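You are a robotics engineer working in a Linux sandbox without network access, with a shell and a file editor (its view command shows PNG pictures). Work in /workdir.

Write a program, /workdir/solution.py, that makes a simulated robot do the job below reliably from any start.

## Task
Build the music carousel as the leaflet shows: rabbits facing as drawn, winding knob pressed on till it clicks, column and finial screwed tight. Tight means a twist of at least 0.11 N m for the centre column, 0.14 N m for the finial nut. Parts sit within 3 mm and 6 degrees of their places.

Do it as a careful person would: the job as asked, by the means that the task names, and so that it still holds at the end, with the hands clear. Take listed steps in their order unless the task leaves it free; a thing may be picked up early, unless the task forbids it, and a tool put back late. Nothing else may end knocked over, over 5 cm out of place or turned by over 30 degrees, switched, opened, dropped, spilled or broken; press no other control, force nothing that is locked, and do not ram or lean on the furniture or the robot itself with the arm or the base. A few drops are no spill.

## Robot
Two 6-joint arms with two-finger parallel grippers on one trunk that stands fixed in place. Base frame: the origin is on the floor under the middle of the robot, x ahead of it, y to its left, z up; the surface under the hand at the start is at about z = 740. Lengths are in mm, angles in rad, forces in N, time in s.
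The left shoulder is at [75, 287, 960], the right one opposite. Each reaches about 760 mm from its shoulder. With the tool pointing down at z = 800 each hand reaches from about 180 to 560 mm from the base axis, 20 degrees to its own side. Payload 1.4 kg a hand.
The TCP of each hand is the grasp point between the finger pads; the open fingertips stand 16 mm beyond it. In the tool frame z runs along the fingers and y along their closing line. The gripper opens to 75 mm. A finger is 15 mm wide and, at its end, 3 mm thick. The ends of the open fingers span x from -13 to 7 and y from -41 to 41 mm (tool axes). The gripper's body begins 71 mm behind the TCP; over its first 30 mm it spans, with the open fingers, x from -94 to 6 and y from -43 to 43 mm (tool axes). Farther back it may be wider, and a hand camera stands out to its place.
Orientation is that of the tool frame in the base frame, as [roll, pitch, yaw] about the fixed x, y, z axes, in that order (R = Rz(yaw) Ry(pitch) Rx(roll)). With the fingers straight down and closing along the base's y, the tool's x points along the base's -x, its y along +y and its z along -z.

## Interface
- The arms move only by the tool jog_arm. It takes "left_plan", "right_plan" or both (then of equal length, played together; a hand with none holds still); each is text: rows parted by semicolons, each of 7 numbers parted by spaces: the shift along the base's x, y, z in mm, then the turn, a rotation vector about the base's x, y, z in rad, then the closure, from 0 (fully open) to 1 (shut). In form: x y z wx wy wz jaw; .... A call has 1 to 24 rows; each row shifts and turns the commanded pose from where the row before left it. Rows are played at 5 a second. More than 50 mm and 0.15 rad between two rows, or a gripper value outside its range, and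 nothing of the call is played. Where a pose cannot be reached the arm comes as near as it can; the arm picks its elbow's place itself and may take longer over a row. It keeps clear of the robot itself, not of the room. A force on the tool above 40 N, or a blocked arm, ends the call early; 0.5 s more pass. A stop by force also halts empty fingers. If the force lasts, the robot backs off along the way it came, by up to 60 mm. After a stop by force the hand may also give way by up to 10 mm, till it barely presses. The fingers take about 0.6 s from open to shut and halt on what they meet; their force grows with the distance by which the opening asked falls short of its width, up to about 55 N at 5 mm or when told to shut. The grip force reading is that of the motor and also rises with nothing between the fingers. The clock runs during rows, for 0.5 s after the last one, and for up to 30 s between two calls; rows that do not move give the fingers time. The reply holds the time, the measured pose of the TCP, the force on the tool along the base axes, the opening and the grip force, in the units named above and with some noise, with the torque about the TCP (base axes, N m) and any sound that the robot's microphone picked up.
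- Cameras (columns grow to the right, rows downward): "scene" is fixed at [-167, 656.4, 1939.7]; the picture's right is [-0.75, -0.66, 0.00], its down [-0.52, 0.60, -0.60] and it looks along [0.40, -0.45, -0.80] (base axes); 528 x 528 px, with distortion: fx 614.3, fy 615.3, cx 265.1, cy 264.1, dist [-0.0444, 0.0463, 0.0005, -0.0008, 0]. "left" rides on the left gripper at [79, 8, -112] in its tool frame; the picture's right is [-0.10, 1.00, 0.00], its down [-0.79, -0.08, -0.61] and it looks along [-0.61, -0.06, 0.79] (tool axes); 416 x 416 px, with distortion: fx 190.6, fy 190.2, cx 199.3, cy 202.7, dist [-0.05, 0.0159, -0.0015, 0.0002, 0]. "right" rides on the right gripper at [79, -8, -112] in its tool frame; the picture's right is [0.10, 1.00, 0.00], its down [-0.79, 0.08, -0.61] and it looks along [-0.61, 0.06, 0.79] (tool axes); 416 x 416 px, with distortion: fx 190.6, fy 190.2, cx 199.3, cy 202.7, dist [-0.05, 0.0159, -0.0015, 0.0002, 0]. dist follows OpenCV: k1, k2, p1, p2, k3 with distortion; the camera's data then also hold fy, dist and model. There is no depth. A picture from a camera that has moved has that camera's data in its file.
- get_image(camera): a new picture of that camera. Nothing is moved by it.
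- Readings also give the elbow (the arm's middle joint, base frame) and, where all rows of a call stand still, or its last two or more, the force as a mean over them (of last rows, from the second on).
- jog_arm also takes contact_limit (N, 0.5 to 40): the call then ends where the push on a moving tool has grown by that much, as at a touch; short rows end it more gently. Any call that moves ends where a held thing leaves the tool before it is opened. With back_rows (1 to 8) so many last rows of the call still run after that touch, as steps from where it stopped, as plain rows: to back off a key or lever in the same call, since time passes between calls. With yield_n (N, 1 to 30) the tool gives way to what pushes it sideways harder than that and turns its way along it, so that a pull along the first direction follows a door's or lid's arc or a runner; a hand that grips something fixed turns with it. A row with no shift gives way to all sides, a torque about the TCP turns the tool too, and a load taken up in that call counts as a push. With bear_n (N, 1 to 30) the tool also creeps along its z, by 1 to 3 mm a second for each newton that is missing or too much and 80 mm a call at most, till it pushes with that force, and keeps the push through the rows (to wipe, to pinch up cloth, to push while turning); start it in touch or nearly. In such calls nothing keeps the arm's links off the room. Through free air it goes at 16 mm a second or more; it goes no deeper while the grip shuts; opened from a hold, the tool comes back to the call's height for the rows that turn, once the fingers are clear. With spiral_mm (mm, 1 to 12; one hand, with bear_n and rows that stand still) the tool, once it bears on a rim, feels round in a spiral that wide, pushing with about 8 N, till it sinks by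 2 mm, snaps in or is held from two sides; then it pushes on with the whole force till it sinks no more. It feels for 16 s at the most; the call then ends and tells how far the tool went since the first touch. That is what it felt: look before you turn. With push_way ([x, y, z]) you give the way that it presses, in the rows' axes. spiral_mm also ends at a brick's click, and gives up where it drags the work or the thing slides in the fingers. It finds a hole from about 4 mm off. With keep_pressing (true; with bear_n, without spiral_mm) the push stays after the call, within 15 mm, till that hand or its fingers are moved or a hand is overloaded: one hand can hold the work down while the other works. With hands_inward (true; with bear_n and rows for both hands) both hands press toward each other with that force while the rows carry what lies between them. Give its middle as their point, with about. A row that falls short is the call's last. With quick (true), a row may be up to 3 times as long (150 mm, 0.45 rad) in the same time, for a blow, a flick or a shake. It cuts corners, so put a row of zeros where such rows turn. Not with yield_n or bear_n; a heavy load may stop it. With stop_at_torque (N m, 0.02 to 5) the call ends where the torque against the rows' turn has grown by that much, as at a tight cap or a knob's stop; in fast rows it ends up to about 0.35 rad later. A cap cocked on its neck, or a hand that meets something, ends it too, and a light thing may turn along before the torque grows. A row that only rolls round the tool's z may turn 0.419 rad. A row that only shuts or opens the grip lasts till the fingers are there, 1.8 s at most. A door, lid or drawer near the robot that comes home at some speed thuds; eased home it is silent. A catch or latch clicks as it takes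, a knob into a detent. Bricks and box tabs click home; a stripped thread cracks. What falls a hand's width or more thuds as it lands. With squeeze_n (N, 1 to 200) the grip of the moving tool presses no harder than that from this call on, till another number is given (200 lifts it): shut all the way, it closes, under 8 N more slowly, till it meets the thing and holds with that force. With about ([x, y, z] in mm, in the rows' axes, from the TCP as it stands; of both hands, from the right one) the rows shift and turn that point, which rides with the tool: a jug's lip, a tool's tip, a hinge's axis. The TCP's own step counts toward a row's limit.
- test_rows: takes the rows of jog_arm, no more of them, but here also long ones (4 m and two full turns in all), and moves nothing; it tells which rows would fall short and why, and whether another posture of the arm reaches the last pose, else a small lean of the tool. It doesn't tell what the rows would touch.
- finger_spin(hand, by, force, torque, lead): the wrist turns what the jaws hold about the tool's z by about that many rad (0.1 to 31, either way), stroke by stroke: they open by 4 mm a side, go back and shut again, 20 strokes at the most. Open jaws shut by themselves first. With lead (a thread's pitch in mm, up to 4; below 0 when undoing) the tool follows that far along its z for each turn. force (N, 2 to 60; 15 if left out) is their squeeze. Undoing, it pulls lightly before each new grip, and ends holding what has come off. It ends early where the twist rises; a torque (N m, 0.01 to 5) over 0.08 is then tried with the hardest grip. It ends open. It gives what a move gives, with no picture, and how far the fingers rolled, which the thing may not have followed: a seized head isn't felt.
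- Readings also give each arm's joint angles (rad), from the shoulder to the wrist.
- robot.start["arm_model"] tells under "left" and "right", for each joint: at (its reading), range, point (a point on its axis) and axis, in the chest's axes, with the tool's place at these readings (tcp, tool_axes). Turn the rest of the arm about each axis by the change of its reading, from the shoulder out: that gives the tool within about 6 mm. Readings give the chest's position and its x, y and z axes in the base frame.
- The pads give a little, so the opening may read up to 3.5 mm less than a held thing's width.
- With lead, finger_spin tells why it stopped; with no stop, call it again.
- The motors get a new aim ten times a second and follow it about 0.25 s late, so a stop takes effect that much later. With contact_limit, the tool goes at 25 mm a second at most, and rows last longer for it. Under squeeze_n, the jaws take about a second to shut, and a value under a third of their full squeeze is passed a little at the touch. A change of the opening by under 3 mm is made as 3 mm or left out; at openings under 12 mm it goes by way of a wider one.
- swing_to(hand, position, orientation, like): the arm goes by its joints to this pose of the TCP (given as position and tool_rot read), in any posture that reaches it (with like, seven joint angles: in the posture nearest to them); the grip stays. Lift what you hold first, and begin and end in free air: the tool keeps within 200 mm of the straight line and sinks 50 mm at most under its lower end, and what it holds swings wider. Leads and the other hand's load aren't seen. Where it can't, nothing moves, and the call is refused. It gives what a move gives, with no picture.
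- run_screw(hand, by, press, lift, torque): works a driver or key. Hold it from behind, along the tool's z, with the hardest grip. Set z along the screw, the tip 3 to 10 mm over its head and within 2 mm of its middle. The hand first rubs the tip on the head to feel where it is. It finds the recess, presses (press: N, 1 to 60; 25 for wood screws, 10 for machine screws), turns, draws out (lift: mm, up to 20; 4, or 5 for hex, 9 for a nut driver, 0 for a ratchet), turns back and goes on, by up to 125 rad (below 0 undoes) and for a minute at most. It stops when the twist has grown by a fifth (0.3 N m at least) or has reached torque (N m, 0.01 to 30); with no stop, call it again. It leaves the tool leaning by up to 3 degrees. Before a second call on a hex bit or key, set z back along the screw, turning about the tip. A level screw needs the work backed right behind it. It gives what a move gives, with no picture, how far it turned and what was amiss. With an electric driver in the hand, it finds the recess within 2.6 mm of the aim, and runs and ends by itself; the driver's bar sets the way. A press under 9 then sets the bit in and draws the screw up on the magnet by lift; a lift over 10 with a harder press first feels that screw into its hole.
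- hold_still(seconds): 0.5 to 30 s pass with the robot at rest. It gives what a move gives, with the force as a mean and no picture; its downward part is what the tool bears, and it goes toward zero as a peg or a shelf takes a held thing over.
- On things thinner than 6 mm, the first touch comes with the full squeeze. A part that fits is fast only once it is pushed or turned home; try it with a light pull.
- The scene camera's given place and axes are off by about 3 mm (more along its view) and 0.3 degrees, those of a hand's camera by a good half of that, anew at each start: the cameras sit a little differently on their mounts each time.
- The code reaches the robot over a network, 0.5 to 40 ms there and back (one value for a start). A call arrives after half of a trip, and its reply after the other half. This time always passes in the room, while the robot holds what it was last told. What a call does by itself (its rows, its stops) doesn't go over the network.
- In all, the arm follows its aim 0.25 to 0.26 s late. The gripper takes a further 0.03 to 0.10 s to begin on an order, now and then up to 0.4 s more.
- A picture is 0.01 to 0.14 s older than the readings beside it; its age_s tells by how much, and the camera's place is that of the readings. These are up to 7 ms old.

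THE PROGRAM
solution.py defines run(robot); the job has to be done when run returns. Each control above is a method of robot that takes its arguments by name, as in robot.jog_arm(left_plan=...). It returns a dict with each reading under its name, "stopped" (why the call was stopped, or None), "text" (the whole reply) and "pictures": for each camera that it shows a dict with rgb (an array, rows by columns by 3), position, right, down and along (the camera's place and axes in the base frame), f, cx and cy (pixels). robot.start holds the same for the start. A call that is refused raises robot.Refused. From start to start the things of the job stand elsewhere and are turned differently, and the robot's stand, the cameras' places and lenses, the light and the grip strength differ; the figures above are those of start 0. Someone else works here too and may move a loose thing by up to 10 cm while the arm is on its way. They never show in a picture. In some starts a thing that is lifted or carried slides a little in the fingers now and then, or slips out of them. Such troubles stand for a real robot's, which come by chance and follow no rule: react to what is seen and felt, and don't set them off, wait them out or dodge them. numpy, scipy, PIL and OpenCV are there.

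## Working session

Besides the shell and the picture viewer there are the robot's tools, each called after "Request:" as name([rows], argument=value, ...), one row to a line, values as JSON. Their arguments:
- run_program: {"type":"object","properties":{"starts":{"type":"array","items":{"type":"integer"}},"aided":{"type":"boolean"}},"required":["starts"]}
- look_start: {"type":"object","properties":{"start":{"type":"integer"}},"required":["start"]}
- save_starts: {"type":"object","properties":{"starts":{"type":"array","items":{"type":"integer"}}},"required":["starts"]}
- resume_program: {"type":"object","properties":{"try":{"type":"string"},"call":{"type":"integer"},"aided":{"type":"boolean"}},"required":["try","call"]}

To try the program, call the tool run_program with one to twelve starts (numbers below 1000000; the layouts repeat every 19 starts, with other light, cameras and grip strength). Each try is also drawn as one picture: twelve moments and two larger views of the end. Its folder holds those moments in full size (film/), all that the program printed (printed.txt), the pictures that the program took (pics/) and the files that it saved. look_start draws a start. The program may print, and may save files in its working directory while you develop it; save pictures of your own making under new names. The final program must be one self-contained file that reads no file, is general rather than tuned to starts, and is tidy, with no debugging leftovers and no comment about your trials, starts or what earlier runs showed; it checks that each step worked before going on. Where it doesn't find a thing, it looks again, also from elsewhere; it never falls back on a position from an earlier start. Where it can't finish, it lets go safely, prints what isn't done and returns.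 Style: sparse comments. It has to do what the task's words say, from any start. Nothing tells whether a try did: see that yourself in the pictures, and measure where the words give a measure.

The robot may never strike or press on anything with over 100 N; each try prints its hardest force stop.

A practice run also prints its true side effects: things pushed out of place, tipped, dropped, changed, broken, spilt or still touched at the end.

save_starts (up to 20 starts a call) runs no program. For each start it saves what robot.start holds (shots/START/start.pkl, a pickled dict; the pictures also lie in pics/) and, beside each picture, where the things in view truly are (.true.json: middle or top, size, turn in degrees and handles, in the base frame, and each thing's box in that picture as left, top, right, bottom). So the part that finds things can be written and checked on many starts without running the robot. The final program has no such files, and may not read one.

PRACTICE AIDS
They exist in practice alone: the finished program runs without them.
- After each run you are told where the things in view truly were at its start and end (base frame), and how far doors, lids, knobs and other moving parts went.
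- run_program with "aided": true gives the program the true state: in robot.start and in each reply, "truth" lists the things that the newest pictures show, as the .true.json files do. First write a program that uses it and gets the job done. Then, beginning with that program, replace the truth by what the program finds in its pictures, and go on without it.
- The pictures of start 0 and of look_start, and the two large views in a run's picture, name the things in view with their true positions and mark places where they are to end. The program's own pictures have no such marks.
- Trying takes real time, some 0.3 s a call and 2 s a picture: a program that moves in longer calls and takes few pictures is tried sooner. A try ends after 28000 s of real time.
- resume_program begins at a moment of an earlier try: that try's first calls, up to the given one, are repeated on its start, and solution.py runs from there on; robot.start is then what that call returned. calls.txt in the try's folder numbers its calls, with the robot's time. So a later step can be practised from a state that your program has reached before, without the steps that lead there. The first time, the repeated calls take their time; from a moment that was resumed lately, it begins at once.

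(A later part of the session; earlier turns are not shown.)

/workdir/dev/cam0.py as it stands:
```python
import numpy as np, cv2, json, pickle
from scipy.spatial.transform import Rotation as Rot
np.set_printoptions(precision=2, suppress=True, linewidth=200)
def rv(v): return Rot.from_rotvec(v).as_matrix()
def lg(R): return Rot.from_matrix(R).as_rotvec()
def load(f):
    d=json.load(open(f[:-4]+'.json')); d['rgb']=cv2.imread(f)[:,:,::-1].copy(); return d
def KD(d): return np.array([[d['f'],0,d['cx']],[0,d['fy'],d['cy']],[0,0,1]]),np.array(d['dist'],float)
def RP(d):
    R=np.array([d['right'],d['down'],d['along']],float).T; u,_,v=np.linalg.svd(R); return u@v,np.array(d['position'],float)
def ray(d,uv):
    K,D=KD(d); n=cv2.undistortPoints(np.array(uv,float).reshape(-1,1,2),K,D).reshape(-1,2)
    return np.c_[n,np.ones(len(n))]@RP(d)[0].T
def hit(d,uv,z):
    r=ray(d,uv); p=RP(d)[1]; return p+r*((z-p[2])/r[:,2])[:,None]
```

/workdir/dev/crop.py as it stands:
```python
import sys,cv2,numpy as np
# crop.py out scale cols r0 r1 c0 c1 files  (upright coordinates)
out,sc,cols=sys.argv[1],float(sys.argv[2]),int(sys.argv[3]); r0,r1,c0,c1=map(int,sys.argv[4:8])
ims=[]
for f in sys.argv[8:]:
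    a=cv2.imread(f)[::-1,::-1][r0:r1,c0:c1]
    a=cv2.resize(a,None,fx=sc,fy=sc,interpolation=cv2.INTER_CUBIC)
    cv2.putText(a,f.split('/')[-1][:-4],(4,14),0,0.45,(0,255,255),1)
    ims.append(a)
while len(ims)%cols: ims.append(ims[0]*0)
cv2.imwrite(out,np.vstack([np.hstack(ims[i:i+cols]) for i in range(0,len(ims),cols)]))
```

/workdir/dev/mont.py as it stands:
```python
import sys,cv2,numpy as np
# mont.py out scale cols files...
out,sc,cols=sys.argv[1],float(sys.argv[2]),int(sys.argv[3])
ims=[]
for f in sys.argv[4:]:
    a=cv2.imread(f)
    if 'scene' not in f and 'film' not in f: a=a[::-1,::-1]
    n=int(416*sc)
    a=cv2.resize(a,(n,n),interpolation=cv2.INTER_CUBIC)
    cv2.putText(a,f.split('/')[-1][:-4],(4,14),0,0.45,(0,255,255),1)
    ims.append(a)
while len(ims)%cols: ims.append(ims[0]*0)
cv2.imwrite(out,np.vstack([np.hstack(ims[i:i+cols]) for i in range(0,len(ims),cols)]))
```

View /workdir/v/a.png

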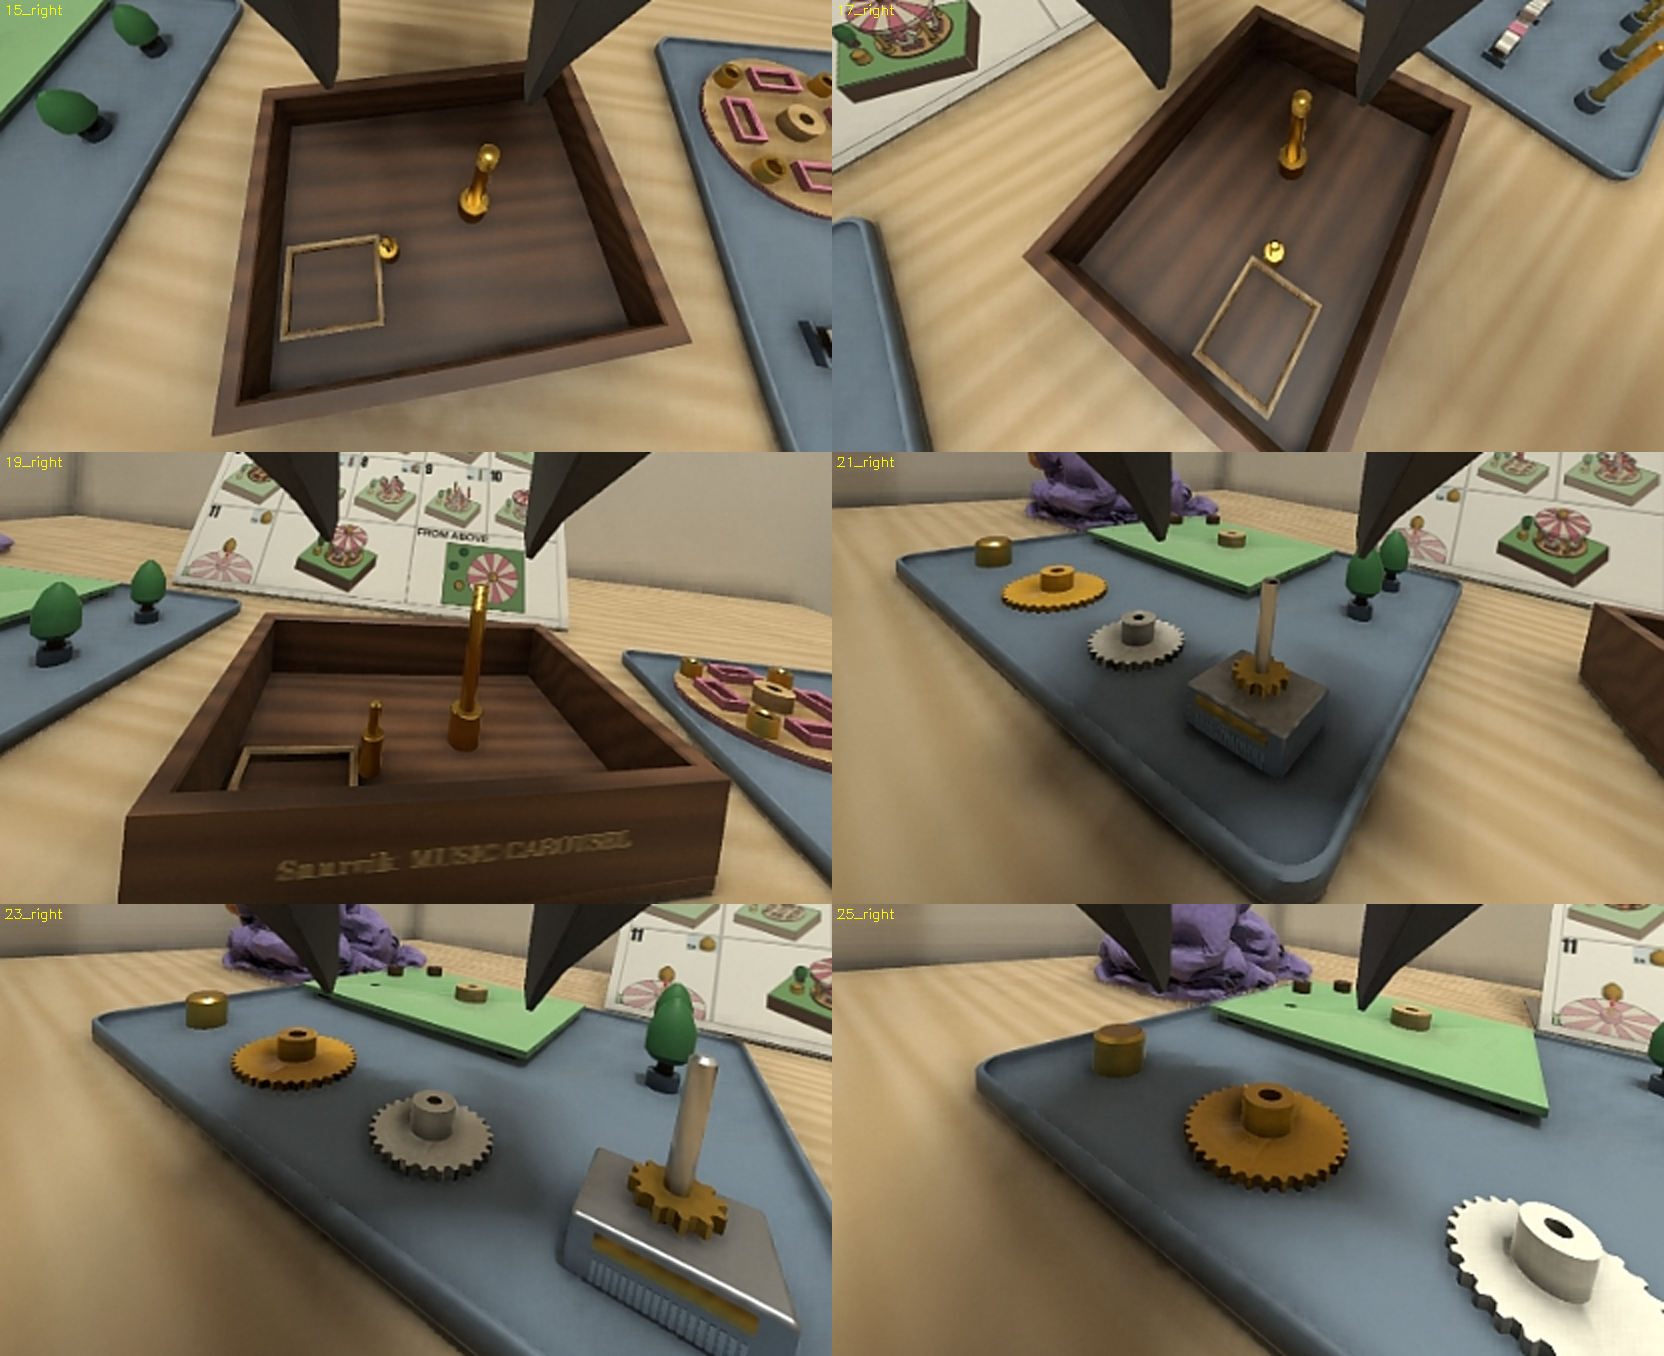

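View /workdir/v/b.png

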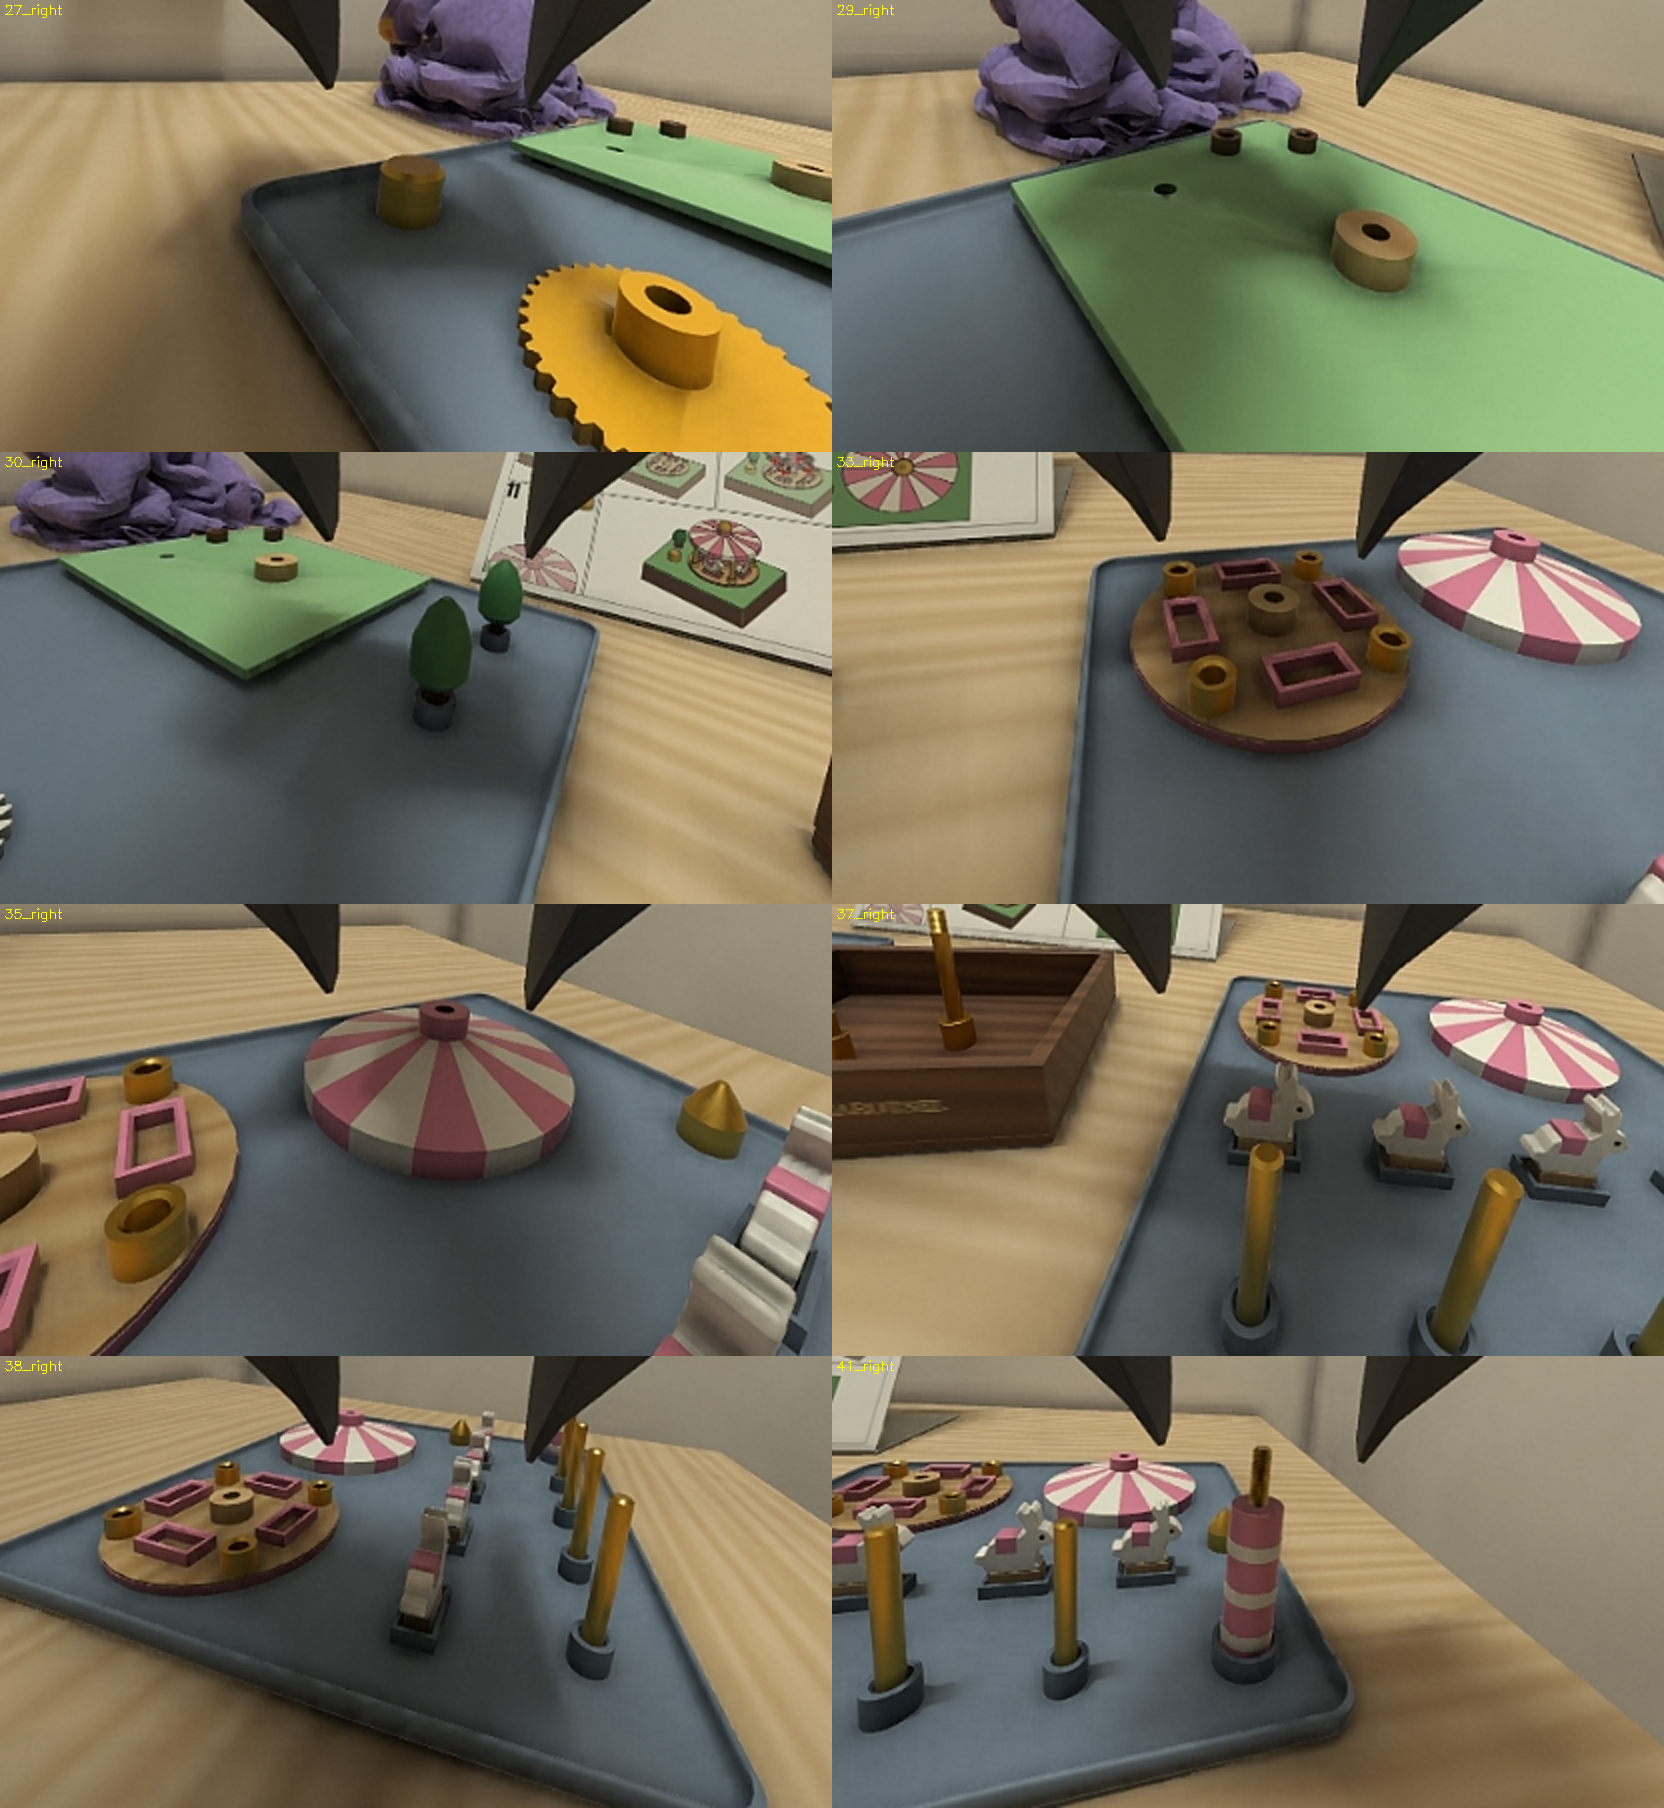

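```bash
cd /workdir
cat > dev/p0_head.py <<'E'
"""Builds the music carousel of the leaflet, guided by models fitted to the pictures."""
import cv2
import numpy as np
from scipy.spatial import ConvexHull
from scipy.spatial.transform import Rotation

TABLE = 740.0
DEG = np.pi / 180


# ---------------------------------------------------------------- poses

def rot(v):
    return cv2.Rodrigues(np.array(v, float))[0]


def rotvec(R):
    return Rotation.from_matrix(R).as_rotvec()


def pose(R, p):
    T = np.eye(4)
    T[:3, :3], T[:3, 3] = R, p
    return T


def at(x=0.0, y=0.0, z=0.0, yaw=0.0):
    return pose(rot([0, 0, yaw]), [x, y, z])


def inv(T):
    return pose(T[:3, :3].T, -T[:3, :3].T @ T[:3, 3])


def apply(T, P):
    return np.asarray(P, float) @ T[:3, :3].T + T[:3, 3]


def yaw_of(T):
    return np.arctan2(T[1, 0] - T[0, 1], T[0, 0] + T[1, 1])


def wrap(a, period=2 * np.pi):
    return (a + period / 2) % period - period / 2


def nudged(T, d):
    """T shifted by d[:3] and turned by d[3:] about its own origin, in the outer axes."""
    return pose(rot(d[3:]) @ T[:3, :3], T[:3, 3] + d[:3])


def gap(A, B):
    """The nudge that takes B to A."""
    return np.r_[A[:3, 3] - B[:3, 3], rotvec(A[:3, :3] @ B[:3, :3].T)]


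def norm(v):
    return float(np.linalg.norm(v))


def unit(v):
    return v / np.maximum(np.linalg.norm(v, axis=-1, keepdims=True), 1e-9)


E
cat > dev/p1_shape.py <<'E'
# ---------------------------------------------------------------- shapes

OPPONENT = np.array([[1 / 3, 1 / 3, 1 / 3], [1.5, -1.5, 0], [0.6, 0.6, -1.2]])


def tone(rgb):
    """Log brightness and two colour contrasts, which a change of light only shifts."""
    return np.log(np.asarray(rgb, np.float32) + 14) @ OPPONENT.T.astype(np.float32)


class Shape:
    """A rigid thing made of turned profiles and convex blocks."""

    def __init__(self):
        self.cones, self.hulls, self.circles, self.lines = [], [], [], []
        self.corners = []

    def turned(self, colour, profile, x=0.0, y=0.0, creases=None):
        """Profile points (r, z) run up the outside and inward over the top."""
        for a, b in zip(profile, profile[1:]):
            self.cones.append((x, y, *a, *b, *tone(colour)))
        for i, (r, z) in enumerate(profile):
            if r > 0 and (creases is None or i in creases):
                self.circles.append((x, y, r, z))
            self.corners += [(x - r, y - r, z), (x + r, y + r, z)]
        return self

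    def tube(self, colour, outer, inner, z0, z1, x=0.0, y=0.0):
        self.turned(colour, [(outer, z0), (outer, z1), (inner, z1)], x, y)
        if inner:
            self.turned(np.multiply(colour, 0.35), [(inner, z1), (inner, z0), (0, z0 + 0.01)], x, y, creases=())
        return self

    def block(self, colour, points, edges=True):
        P = np.array(points, float)
        planes = ConvexHull(P).equations
        planes = planes[np.sort(np.unique(planes.round(3) + 0.0, axis=0, return_index=True)[1])]
        self.hulls.append((planes, tone(colour)))
        on = (np.abs(P @ planes[:, :3].T + planes[:, 3]) < 0.02).astype(int)
        if edges:
            self.lines += [(P[i], P[j]) for i, j in zip(*np.nonzero(np.triu(on @ on.T >= 2, 1)))]
        self.corners += list(P)
        return self

    def box(self, colour, a, b, z0, z1, T=np.eye(4), edges=True):
        corners = [(x, y, z) for x in (-a / 2, a / 2) for y in (-b / 2, b / 2) for z in (z0, z1)]
        return self.block(colour, apply(T, corners), edges)

    def frame(self, colour, a, b, wall, z0, z1, T=np.eye(4)):
        """Four walls round an opening of a by b."""
        for s in (-1, 1):
            self.box(colour, a + 2 * wall, wall, z0, z1, T @ at(0, s * (b + wall) / 2), False)
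            self.box(colour, wall, b, z0, z1, T @ at(s * (a + wall) / 2), False)
        for w in (0, wall):
            ring = [(sx * (a / 2 + w), sy * (b / 2 + w)) for sx, sy in ((-1, -1), (1, -1), (1, 1), (-1, 1))]
            for p, q in zip(ring, ring[1:] + ring[:1]):
                for line in ([(*p, z0), (*q, z0)], [(*p, z1), (*q, z1)], [(*p, z0), (*p, z1)]):
                    self.lines.append(tuple(apply(T, line)))
        return self

    def ball(self):
        lo, hi = np.min(self.corners, 0), np.max(self.corners, 0)
        return (lo + hi) / 2, norm(hi - lo) / 2

    def edges(self, eye, step):
        """Points and tangents along the creases and along the outline as seen from eye."""
        lines = list(self.lines)
        for x, y, r0, z0, r1, z1, *_ in self.cones:
            if abs(z1 - z0) > 0.5:
                c = (r0 + (r1 - r0) * (eye[2] - z0) / (z1 - z0)) / (np.hypot(eye[0] - x, eye[1] - y) + 1e-9)
                for s in (-1, 1) if abs(c) < 1 else ():
                    a = np.arctan2(eye[1] - y, eye[0] - x) + s * np.arccos(c)
                    u, o = np.array([np.cos(a), np.sin(a), 0]), np.array([x, y, 0])
                    lines.append((o + r0 * u + [0, 0, z0], o + r1 * u + [0, 0, z1]))
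        P, T = [], []
        for p, q in lines:
            n = int(norm(q - p) / step + 0.613)
            P.append(p + (q - p) * ((np.arange(n) + 0.5) / max(n, 1))[:, None])
            T.append(np.tile(unit(q - p), (n, 1)))
        for x, y, r, z in self.circles:
            n = int(2 * np.pi * r / step) + 3
            a = np.arange(n) * 2 * np.pi / n
            P.append(np.c_[x + r * np.cos(a), y + r * np.sin(a), np.full(n, z)])
            T.append(np.c_[-np.sin(a), np.cos(a), np.zeros(n)])
        return np.vstack(P), np.vstack(T)

    def cast(self, eye, D):
        """Distance, normal and tone where the rays from eye along D first meet the shape."""
        far, N, C = np.full(len(D), np.inf), np.zeros((len(D), 3)), np.zeros((len(D), 3))
        for x, y, r0, z0, r1, z1, *colour in self.cones:
            ox, oy = eye[0] - x, eye[1] - y
            if abs(z1 - z0) < 0.05:
                t = (z0 - eye[2]) / (D[:, 2] + 1e-12)
                r = np.hypot(ox + t * D[:, 0], oy + t * D[:, 1])
                ok = (r >= min(r0, r1)) & (r <= max(r0, r1))
            else:
                k = (r1 - r0) / (z1 - z0)
                re = r0 + k * (eye[2] - z0)
                a = D[:, 0] ** 2 + D[:, 1] ** 2 - (k * D[:, 2]) ** 2 + 1e-12
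                b = ox * D[:, 0] + oy * D[:, 1] - re * k * D[:, 2]
                disc = b * b - a * (ox * ox + oy * oy - re * re)
                t = (-b - np.sign(z1 - z0) * np.sqrt(np.abs(disc))) / a
                z = eye[2] + t * D[:, 2]
                ok = (disc > 0) & (z >= min(z0, z1)) & (z <= max(z0, z1))
            i = np.nonzero(ok & (t > 0) & (t < far))[0]
            if len(i):
                radial = unit(np.c_[ox + t[i] * D[i, 0], oy + t[i] * D[i, 1]])
                far[i], N[i], C[i] = t[i], unit(np.c_[radial * (z1 - z0), np.full(len(i), r0 - r1)]), colour
        for planes, colour in self.hulls:
            toward = D @ planes[:, :3].T + 1e-12
            t = -(planes[:, :3] @ eye + planes[:, 3]) / toward
            enter = np.where(toward < 0, t, -np.inf)
            t_in = enter.max(1)
            i = np.nonzero((t_in < np.where(toward > 0, t, np.inf).min(1)) & (t_in > 0) & (t_in < far))[0]
            far[i], N[i], C[i] = t_in[i], planes[enter[i].argmax(1), :3], colour
        return far, N, C


E
cat > /tmp/d.py <<'E'
import sys; sys.path.insert(0,'dev')
from cam0 import *
L=pickle.load(open('runs/004_start8/log.pkl','rb'))
def up(uv,oy=0,ox=0): # montage coords -> raw
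    uv=np.array(uv,float)-[ox,oy]; return 415-((uv+.5)/2-.5+[0,190])
def pnp(i,P,uv):
    d=dict(L[i]['pictures']['right']); K,D=KD(d); R,p=RP(d)
    ok,r,t=cv2.solvePnP(np.array(P,float),uv,K,D,flags=cv2.SOLVEPNP_IPPE); r,t=cv2.solvePnPRefineLM(np.array(P,float),uv,K,D,r,t)
    R=rv(r.ravel()).T; d['position']=-R@t.ravel(); d['right'],d['down'],d['along']=R.T
    print(i,'res',(cv2.projectPoints(np.array(P,float),r,t,K,D)[0][:,0]-uv).ravel(),d['position'],R[:,2]); return d
a=pnp(15,[[-95,75,0],[95,-75,0],[-95,-75,0],[-87,-67,0],[87,-67,0],[-87,67,0]],up([[264,91],[692,342],[212,435],[238,403],[667,324],[274,103]]))
b=pnp(17,[[95,75,0],[95,-75,0],[-95,75,0],[-87,67,0],[87,-67,0],[87,67,0]],up([[1258,4],[1472,104],[1023,256],[1053,260],[1452,111],[1258,17]],0,832))
c=pnp(19,[[-95,75,0],[95,75,0],[95,-75,0],[-95,-75,0],[-87,-67,0],[87,-67,0]],up([[264,614],[552,624],[731,780],[127,818],[171,792],[693,765]],452))
def tri(*o):
    A=0;B=0
    for d,uv in o:
        r=ray(d,uv)[0]; r/=np.linalg.norm(r); M=np.eye(3)-np.outer(r,r); A=A+M; B=B+M@d['position']
    return np.linalg.solve(A,B)
print('spindle top',tri((a,up([488,153])),(b,up([1302,99],0,832)),(c,up([481,586],452))))
print('shoulder',tri((a,up([474,202])),(b,up([1293,156],0,832)),(c,up([466,711],452))))
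print('pin top',tri((a,up([386,243])),(b,up([1275,246],0,832)),(c,up([376,702],452))))
print('pin sh',tri((a,up([388,248])),(b,up([1274,251],0,832)),(c,up([373,735],452))))
print('frame',tri((a,up([285,247])),(b,up([1192,354],0,832)),(c,up([243,747],452))),tri((a,up([378,235])),(b,up([1253,256],0,832)),(c,up([359,747],452))),tri((a,up([384,325])),(b,up([1322,305],0,832))),tri((a,up([280,341])),(b,up([1271,418],0,832))))
print('floor',tri((a,up([290,127])),(c,up([272,674],452))),tri((a,up([548,100])),(c,up([531,672],452))))
E
python3 /tmp/d.py
```

```text
15 res [ 0.43 -0.51 -0.67 -0.5  -0.03 -0.39 -0.08  0.35  0.86  0.49 -0.48  0.62] [ -8.53 -59.29 195.  ] [ 0.08  0.62 -0.78]
17 res [ 1.11 -0.34  0.61 -0.98 -0.89 -2.34  0.87  2.56 -0.96  0.67 -0.64  0.39] [-64.99 -25.84 191.49] [ 0.54  0.31 -0.78]
19 res [-3.12 -0.85  4.32  1.17 -0.65 -0.46  1.24  0.1  -0.92  0.24 -0.31 -0.03] [ -36.25 -179.94   95.72] [ 0.16  0.99 -0.04]
spindle top [21.08  1.5  44.61]
shoulder [ 20.07   0.34 -19.54]
pin top [-27.72 -16.3   -4.35]
pin sh [-27.8  -15.98 -19.79]
frame [-84.34  -5.93 -31.34] [-33.65  -6.83 -31.91] [-33.7  -48.08 -37.27] [-82.94 -47.8  -31.72]
floor [-90.12  69.38 -36.74] [ 84.23  61.26 -30.93]
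```

```bash
cd /workdir; python3 - <<'E'
s=open('dev/p1_shape.py').read()
a=s.index('OPPONENT'); b=s.index('class Shape')
s=s[:a]+s[b:]
s=s.replace('*tone(colour)','*colour').replace('tone(colour)','colour').replace('normal and tone','normal and colour')
open('dev/p1_shape.py','w').write(s)
E
cat > dev/p3_view.py <<'E'
# ---------------------------------------------------------------- pictures

OPPONENT = np.array([[1 / 3, 1 / 3, 1 / 3], [1.5, -1.5, 0], [0.7, 0.7, -1.4]])
UNKNOWN = -2


def sample(image, uv):
    flat = np.asarray(uv, np.float32).reshape(-1, 2)
    padded = np.resize(flat, (len(flat) // 1024 + 1, 1024, 2))
    got = cv2.remap(image, padded, None, cv2.INTER_LINEAR, borderMode=cv2.BORDER_REPLICATE)
    return got.reshape(-1, 3)[:len(flat)].reshape(*np.shape(uv)[:-1], 3)


class View:
    """A picture with its lens and its colour gradients."""

    def __init__(self, picture, smooth=0.7):
        self.rgb = np.asarray(picture["rgb"], np.float32)
        self.size = np.array(self.rgb.shape[1::-1])
        self.f = np.array([picture["f"], picture.get("fy", picture["f"])])
        self.c = np.array([picture["cx"], picture["cy"]])
        self.dist = np.array(picture.get("dist", np.zeros(5)), float)
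        u, _, vt = np.linalg.svd(np.array([picture[k] for k in ("right", "down", "along")], float).T)
        self.given = pose(u @ vt, picture["position"])
        self.mean = cv2.GaussianBlur(self.rgb, (0, 0), 2.5) + 14
        self.fine, self.wide = self.gradients(smooth), self.gradients(1.6)

    def gradients(self, sigma):
        soft = cv2.GaussianBlur(self.rgb, (0, 0), sigma)
        return [cv2.Scharr(soft, cv2.CV_32F, dx, 1 - dx, scale=1 / 32) for dx in (1, 0)]

    def project(self, P):
        """Pixels of points in the camera's frame."""
        x, y = np.moveaxis(np.clip(P[..., :2] / np.maximum(P[..., 2:], 1e-3), -1.8, 1.8), -1, 0)
        k1, k2, p1, p2, k3 = self.dist
        r2 = x * x + y * y
        s = 1 + r2 * (k1 + r2 * (k2 + r2 * k3))
        return self.c + self.f * np.stack([x * s + 2 * p1 * x * y + p2 * (r2 + 2 * x * x),
                                           y * s + 2 * p2 * x * y + p1 * (r2 + 2 * y * y)], -1)

    def rays(self, uv):
        P = np.c_[(uv - self.c) / self.f, np.ones(len(uv))]
        for _ in range(6):
            P[:, :2] += (uv - self.project(P)) / self.f
        return unit(P)

    def inside(self, uv, margin=4):
        return np.all((uv > margin) & (uv < self.size - 1 - margin), -1)

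    def across(self, gradients, uv, e):
        """How well the colour step at uv, across each edge of e, agrees with the expected one."""
        g = sample(gradients[0], uv) * e.normal[:, :1] + sample(gradients[1], uv) * e.normal[:, 1:]
        return (g / sample(self.mean, e.uv if gradients is self.fine else uv)) @ OPPONENT.T


def trace(items, camera, D):
    """Distance, shaded colour and item index for rays D (camera's frame); items are (shape, pose) pairs."""
    eye, D = camera[:3, 3], D @ camera[:3, :3].T
    far = np.where(D[:, 2] < -0.02, (TABLE - eye[2]) / np.minimum(D[:, 2], -0.02), 1e5)
    colour, up = np.tile(np.array(PINE, float), (len(D), 1)), np.ones(len(D))
    who = np.full(len(D), -1)
    for k, (shape, T) in enumerate(items):
        middle, radius = shape.ball()
        o = apply(T, middle) - eye
        i = np.nonzero(o @ o - np.maximum(D @ o, 0) ** 2 < radius ** 2)[0]
        if len(i):
            t, N, C = shape.cast(apply(inv(T), eye), D[i] @ T[:3, :3])
            near = t < far[i] + 0.01
            i = i[near]
            far[i], colour[i], up[i], who[i] = t[near], C[near], N[near] @ T[2, :3], k
    return far, colour * (0.66 + 0.34 * up[:, None]), who


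class Edges:
    """The edge points of the wanted items that a camera should see, with the colour step across each."""

    def __init__(self, view, camera, items, wanted, spacing=2.5):
        parts = []
        for k in wanted:
            shape, T = items[k]
            eye = apply(inv(T), camera[:3, 3])
            step = spacing * max(norm(eye - shape.ball()[0]), 100) / view.f[0]
            P, tangent = shape.edges(eye, step)
            C = inv(camera) @ T
            parts.append(np.c_[np.full(len(P), k), np.arange(len(P)), np.full(len(P), step), P, apply(C, P),
                               apply(C, P + 0.1 * tangent)])
        A = np.vstack(parts)
        A = A[(A[:, 8] > 20) & view.inside(view.project(A[:, 6:9]))]
        uv = view.project(A[:, 6:9])
        along = view.project(A[:, 9:12]) - uv
        distance = np.linalg.norm(A[:, 6:9], axis=1)
        normal = unit(along)[:, ::-1] * [1, -1]
        offsets = np.array([0, 1.0, -1.0, 3.0, -3.0])[:, None, None]
        far, colour, who = trace(items, camera, view.rays((uv + offsets * normal).reshape(-1, 2)))
        far, colour, who = far.reshape(5, -1), colour.reshape(5, -1, 3), who.reshape(5, -1)
        step = (colour[1] - colour[2]) / ((colour[1] + colour[2]) / 2 + 14) @ OPPONENT.T
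        size = np.linalg.norm(step, axis=1)
        own = who == A[:, 0]
        covered = ((far < distance - 4) & ~own & (who >= 0)).any(0)
        keep = (far[0] > distance - 1) & ~covered & (size > 0.15) & (own[1] | own[2])
        keep &= np.linalg.norm(along, axis=1) > 0.03 * view.f[0] / distance
        rival = sum(np.linalg.norm((colour[a] - colour[b]) / (colour[a] + 14) @ OPPONENT.T, axis=1)
                    for a, b in ((1, 3), (2, 4)))
        self.item, self.index, self.step = A[keep, 0].astype(int), A[keep, 1].astype(int), A[keep, 2]
        self.point, self.uv, self.normal = A[keep, 3:6], uv[keep], normal[keep]
        self.way, self.size = unit(step[keep]), size[keep]
        self.trust = (np.minimum(size / 0.6, 1) / (1 + 1.5 * rival / np.maximum(size, 0.1)))[keep]

    def agreement(self, g):
        along = (g * self.way).sum(-1)
        return along - 0.4 * np.sqrt(np.maximum((g * g).sum(-1) - along ** 2, 0))

    def score(self, view, uv):
        """From 0 to 1 for each point: whether its edge shows at uv."""
        s = self.agreement(view.across(view.wide, uv, self))
        return np.clip(s / (0.03 + 0.09 * self.size), -0.3, 1) * view.inside(uv, 1)

    def match(self, view, uv, reach):
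        """The offset along each normal from uv to the edge in the picture, and its weight."""
        d = np.arange(-reach - 0.5, reach + 0.6, 0.5)
        g = view.across(view.fine, uv + d[:, None, None] * self.normal, self)
        s, a = self.agreement(g), (g * self.way).sum(-1)
        peak = (a[1:-1] >= a[:-2]) & (a[1:-1] > a[2:])
        merit = peak * np.maximum(s[1:-1], 0) * np.exp(-0.7 * (d[1:-1, None] / reach) ** 2)
        k, i = merit.argmax(0) + 1, np.arange(len(uv))
        curve = np.minimum(a[k - 1, i] - 2 * a[k, i] + a[k + 1, i], -1e-9)
        offset = d[k] + np.clip(0.25 * (a[k - 1, i] - a[k + 1, i]) / curve, -0.3, 0.3)
        strength = np.clip((s[k, i] - 0.012) / (0.02 + 0.08 * self.size), 0, 1)
        return offset, self.trust * strength * (merit[k - 1, i] > 0)


E
cat > dev/pm.py <<'E'
# parametric models for measuring
PINE=(205,172,118); WALNUT=(92,62,48); BRASS=(190,138,35); GREEN=(135,190,115); BLUE=(100,120,135); MAPLE=(185,145,85)
PINK=(200,105,130); WHITE=(215,210,195); STEEL=(140,135,125); FIR=(38,95,48); DARK=(45,44,40); BARK=(60,42,30); AMBER=(215,148,30)
D0=dict(ch=38,cw=8,cf=6,sx=20,sy=0,sr=4,shr=7,shz=19,sz=90,px=-27.5,py=-16,pr=2.5,phr=5,phz=19,pz=34,fx=-59,fy=-27,fa=44,fb=36,fw=2.5,fz=10,
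 mh=18,mx=0,my=0,mpr=10,mpz0=18,mpz=23,mr=3,mz=57,
 g1r=19.5,g1t=4,g1h=8,g1i=3.2,g1z=15,g2r=26,g2t=4,g2h=9,g2i=4.7,g2z=15,
 d0=5,d1=10,dhx=20,dhy=0,dhr=13,dhi=4.7,dhz=22,t1x=-65,t1y=22,t2x=-58,t2y=55,tr=7,ti=4.5,tz=18,kx=-59,ky=-27,kr=4,
 tt=5,thr=11,thi=4.7,thz=18,rr=33,ra=28,rb=12,rw=2.5,rz=11,pp=45,ppr=7.5,ppi=5,ppz=15,
 nr=11,nz0=14,nz=17,nr1=8.5, er0=11.5,ez0=14,er1=11.5,ez1=24,er2=9,ez2=37,er3=4,ez3=46,etr=3.5,
 ha=7.5,hi=5.5,hz=8,ta=7,tai=5,taz=7,ca=14,cai=11.5,caz=8,rha=29,rhb=13,rhw=2.5,rhz=5,
 cr=10,cz=70,csr=3.5,csz=92, ur=11,uz0=11,uz=26,ur1=1.5,
 yr=59.5,yz0=8,yz1=26,yh=9,yi=4.5,yz=35,
 A=320,B=300,mw=4,mrim=9,
 mvx=110,mvy=-110,g1x=35,g1y=-105,g2x=-50,g2y=-100,dkx=-54,dky=55,e1x=106,e1y=15,e2x=106,e2y=85,knx=-120,kny=-105,
 ttx=-95,tty=70,cnx=50,cny=70,rbx=-125,rby=-50,plx=-125,ply=-115,clx=120,cly=-115,fnx=125,fny=-15,
 lx=485,ly=16,la=-89,rx=466,ry=-651,ra_=-88,cx=448,cy=-321,cyaw=-74)
def models(d):
    g=type('G',(),d); S={}
    s=Shape().frame(WALNUT,190-2*g.cw,150-2*g.cw,g.cw,0,g.ch).box(WALNUT,190-2*g.cw,150-2*g.cw,0,g.cf,edges=True)
    s.turned(BRASS,[(g.shr,g.cf),(g.shr,g.shz),(g.sr,g.shz),(g.sr,g.sz-1.5),(g.sr-1.5,g.sz),(0,g.sz)],g.sx,g.sy)
    s.turned(BRASS,[(g.phr,g.cf),(g.phr,g.phz),(g.pr,g.phz),(g.pr,g.pz-1),(g.pr-1,g.pz),(0,g.pz)],g.px,g.py)
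    s.frame(MAPLE,g.fa,g.fb,g.fw,g.cf,g.fz,at(g.fx,g.fy)); S['case']=s
    S['movement']=Shape().box(STEEL,42,34,0,g.mh).tube(BRASS,g.mpr,0,g.mpz0,g.mpz,g.mx,g.my).turned((170,160,145),[(g.mr,g.mpz),(g.mr,g.mz-1),(g.mr-1,g.mz),(0,g.mz)],g.mx,g.my)
    S['small']=Shape().turned(WHITE,[(g.g1r,0),(g.g1r,g.g1t),(g.g1h,g.g1t)]).tube(WHITE,g.g1h,g.g1i,g.g1t,g.g1z)
    S['large']=Shape().turned(AMBER,[(g.g2r,0),(g.g2r,g.g2t),(g.g2h,g.g2t)]).tube(AMBER,g.g2h,g.g2i,g.g2t,g.g2z)
    S['deck']=Shape().box(GREEN,190,150,g.d0,g.d1).tube(MAPLE,g.dhr,g.dhi,g.d1,g.dhz,g.dhx,g.dhy).tube(BARK,g.tr,g.ti,g.d1,g.tz,g.t1x,g.t1y).tube(BARK,g.tr,g.ti,g.d1,g.tz,g.t2x,g.t2y).turned((30,40,25),[(g.kr,g.d1+.02),(0,g.d1+.02)],g.kx,g.ky)
    s=Shape().turned((150,85,85),[(56,0),(56,g.tt)]).turned(MAPLE,[(56,g.tt),(g.thr,g.tt)],creases=()).tube(MAPLE,g.thr,g.thi,g.tt,g.thz)
    for k in range(4):
        s.frame(PINK,g.ra,g.rb,g.rw,g.tt,g.rz,at(yaw=k*np.pi/2)@at(0,-g.rr)); a=(k+.5)*np.pi/2
        s.tube(BRASS,g.ppr,g.ppi,g.tt,g.ppz,g.pp*np.cos(a),g.pp*np.sin(a))
    S['turntable']=s
    S['knob']=Shape().turned(BRASS,[(g.nr,0),(g.nr,g.nz0),(g.nr1,g.nz),(0,g.nz)])
    S['tree']=Shape().turned(BARK,[(g.etr,0),(g.etr,g.ez0)],creases=()).turned(FIR,[(g.er0-3,g.ez0),(g.er1,g.ez1),(g.er2,g.ez2),(g.er3,g.ez3),(0,49)],creases=(0,))
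    S['pole']=Shape().turned(BRASS,[(4,0),(4,67),(3,68),(0,68)],creases=(0,1))
    S['column']=Shape().turned(PINK,[(g.cr,0),(g.cr,g.cz),(g.csr,g.cz)]).turned((140,100,25),[(g.csr,g.cz),(g.csr,g.csz-1),(g.csr-1,g.csz),(0,g.csz)],creases=(1,))
    S['finial']=Shape().turned(BRASS,[(g.ur,0),(g.ur,g.uz0),(g.ur1,g.uz),(0,g.uz)])
    S['canopy']=Shape().turned((210,160,165),[(g.yr,0),(g.yr,g.yz0),(g.yh,g.yz1)]).tube(PINK,g.yh,g.yi,g.yz1,g.yz)
    S['rabbit']=Shape().box(WHITE,30,10,8,36,edges=False).box(MAPLE,26,10,0,8)
    def tray():
        s=Shape().box(BLUE,g.A-2*g.mw,g.B-2*g.mw,0,5,edges=False)
        for q in (-1,1):
            s.box(BLUE,g.A-24,g.mw,0,g.mrim,at(0,q*(g.B-g.mw)/2)).box(BLUE,g.mw,g.B-24,0,g.mrim,at(q*(g.A-g.mw)/2))
        s.lines=[l for l in s.lines if norm(l[0]-l[1])>50]
        return s
    HB=(80,95,108)
    S['trayL']=tray().tube(HB,g.ta,g.tai,5,5+g.taz,g.e1x,g.e1y).tube(HB,g.ta,g.tai,5,5+g.taz,g.e2x,g.e2y)
    s=tray().tube(HB,g.ca,g.cai,5,5+g.caz,g.clx,g.cly)
    for k in range(4): s.tube(HB,g.ha,g.hi,5,5+g.hz,g.plx+55*k,g.ply).frame(HB,g.rha,g.rhb,g.rhw,5,5+g.rhz,at(g.rbx+65*k,g.rby))
    S['trayR']=s
    Lm=at(g.lx,g.ly,740,g.la*DEG); Rm=at(g.rx,g.ry,740,g.ra_*DEG)
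    I=[('case',at(g.cx,g.cy,740,g.cyaw*DEG)),('trayL',Lm),('trayR',Rm)]
    for n,x,y in (('movement',g.mvx,g.mvy),('small',g.g1x,g.g1y),('large',g.g2x,g.g2y),('deck',g.dkx,g.dky),('tree',g.e1x,g.e1y),('tree',g.e2x,g.e2y),('knob',g.knx,g.kny)): I.append((n,Lm@at(x,y,5)))
    for n,x,y in [('turntable',g.ttx,g.tty),('canopy',g.cnx,g.cny),('column',g.clx,g.cly),('finial',g.fnx,g.fny)]+[('rabbit',g.rbx+65*k,g.rby) for k in range(4)]+[('pole',g.plx+55*k,g.ply) for k in range(4)]: I.append((n,Rm@at(x,y,5)))
    return [n for n,_ in I],[(S[n],T) for n,T in I]
E
cat > dev/lib0.py <<'E'
import pickle,sys,json,time
for f in ('p0_head','p1_shape','p3_view','pm'): exec(open(f'/workdir/dev/{f}.py').read())
np.set_printoptions(precision=2, suppress=True, linewidth=200)
def overlay(v,e,uv=None,w=None,sc=2,flip=True):
    a=cv2.resize(np.clip(v.rgb,0,255).astype(np.uint8)[:,:,::-1],None,fx=sc,fy=sc,interpolation=cv2.INTER_CUBIC).copy()
    uv=e.uv if uv is None else uv
    for i,p in enumerate(uv):
        x,y=np.round((p+.5)*sc-.5).astype(int)
        if 0<=x<a.shape[1]-1 and 0<=y<a.shape[0]-1: a[y:y+1+(sc>2),x:x+1+(sc>2)]=(255,255,0) if w is None or w[i]>.05 else (0,0,255)
    return a[::-1,::-1].copy() if flip else a
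def tile(ims,cols):
    ims=list(ims)
    while len(ims)%cols: ims.append(ims[0]*0)
    return np.vstack([np.hstack(ims[i:i+cols]) for i in range(0,len(ims),cols)])
E
cat > /tmp/d.py <<'E'
exec(open('dev/lib0.py').read())
L=pickle.load(open('runs/004_start8/log.pkl','rb'))
names,items=models(D0)
ims=[]
for i in (15,20,31,36):
    v=View(L[i]['pictures']['right']); t=time.time(); e=Edges(v,v.given,items,range(len(items))); print(len(e.uv),time.time()-t)
    ims.append(overlay(v,e)[300:])
cv2.imwrite('v/a.png',tile(ims,2))
E
python3 /tmp/d.py
```

```text
1900 0.07273054122924805
1306 0.03885960578918457
866 0.030940771102905273
1793 0.08921098709106445
```

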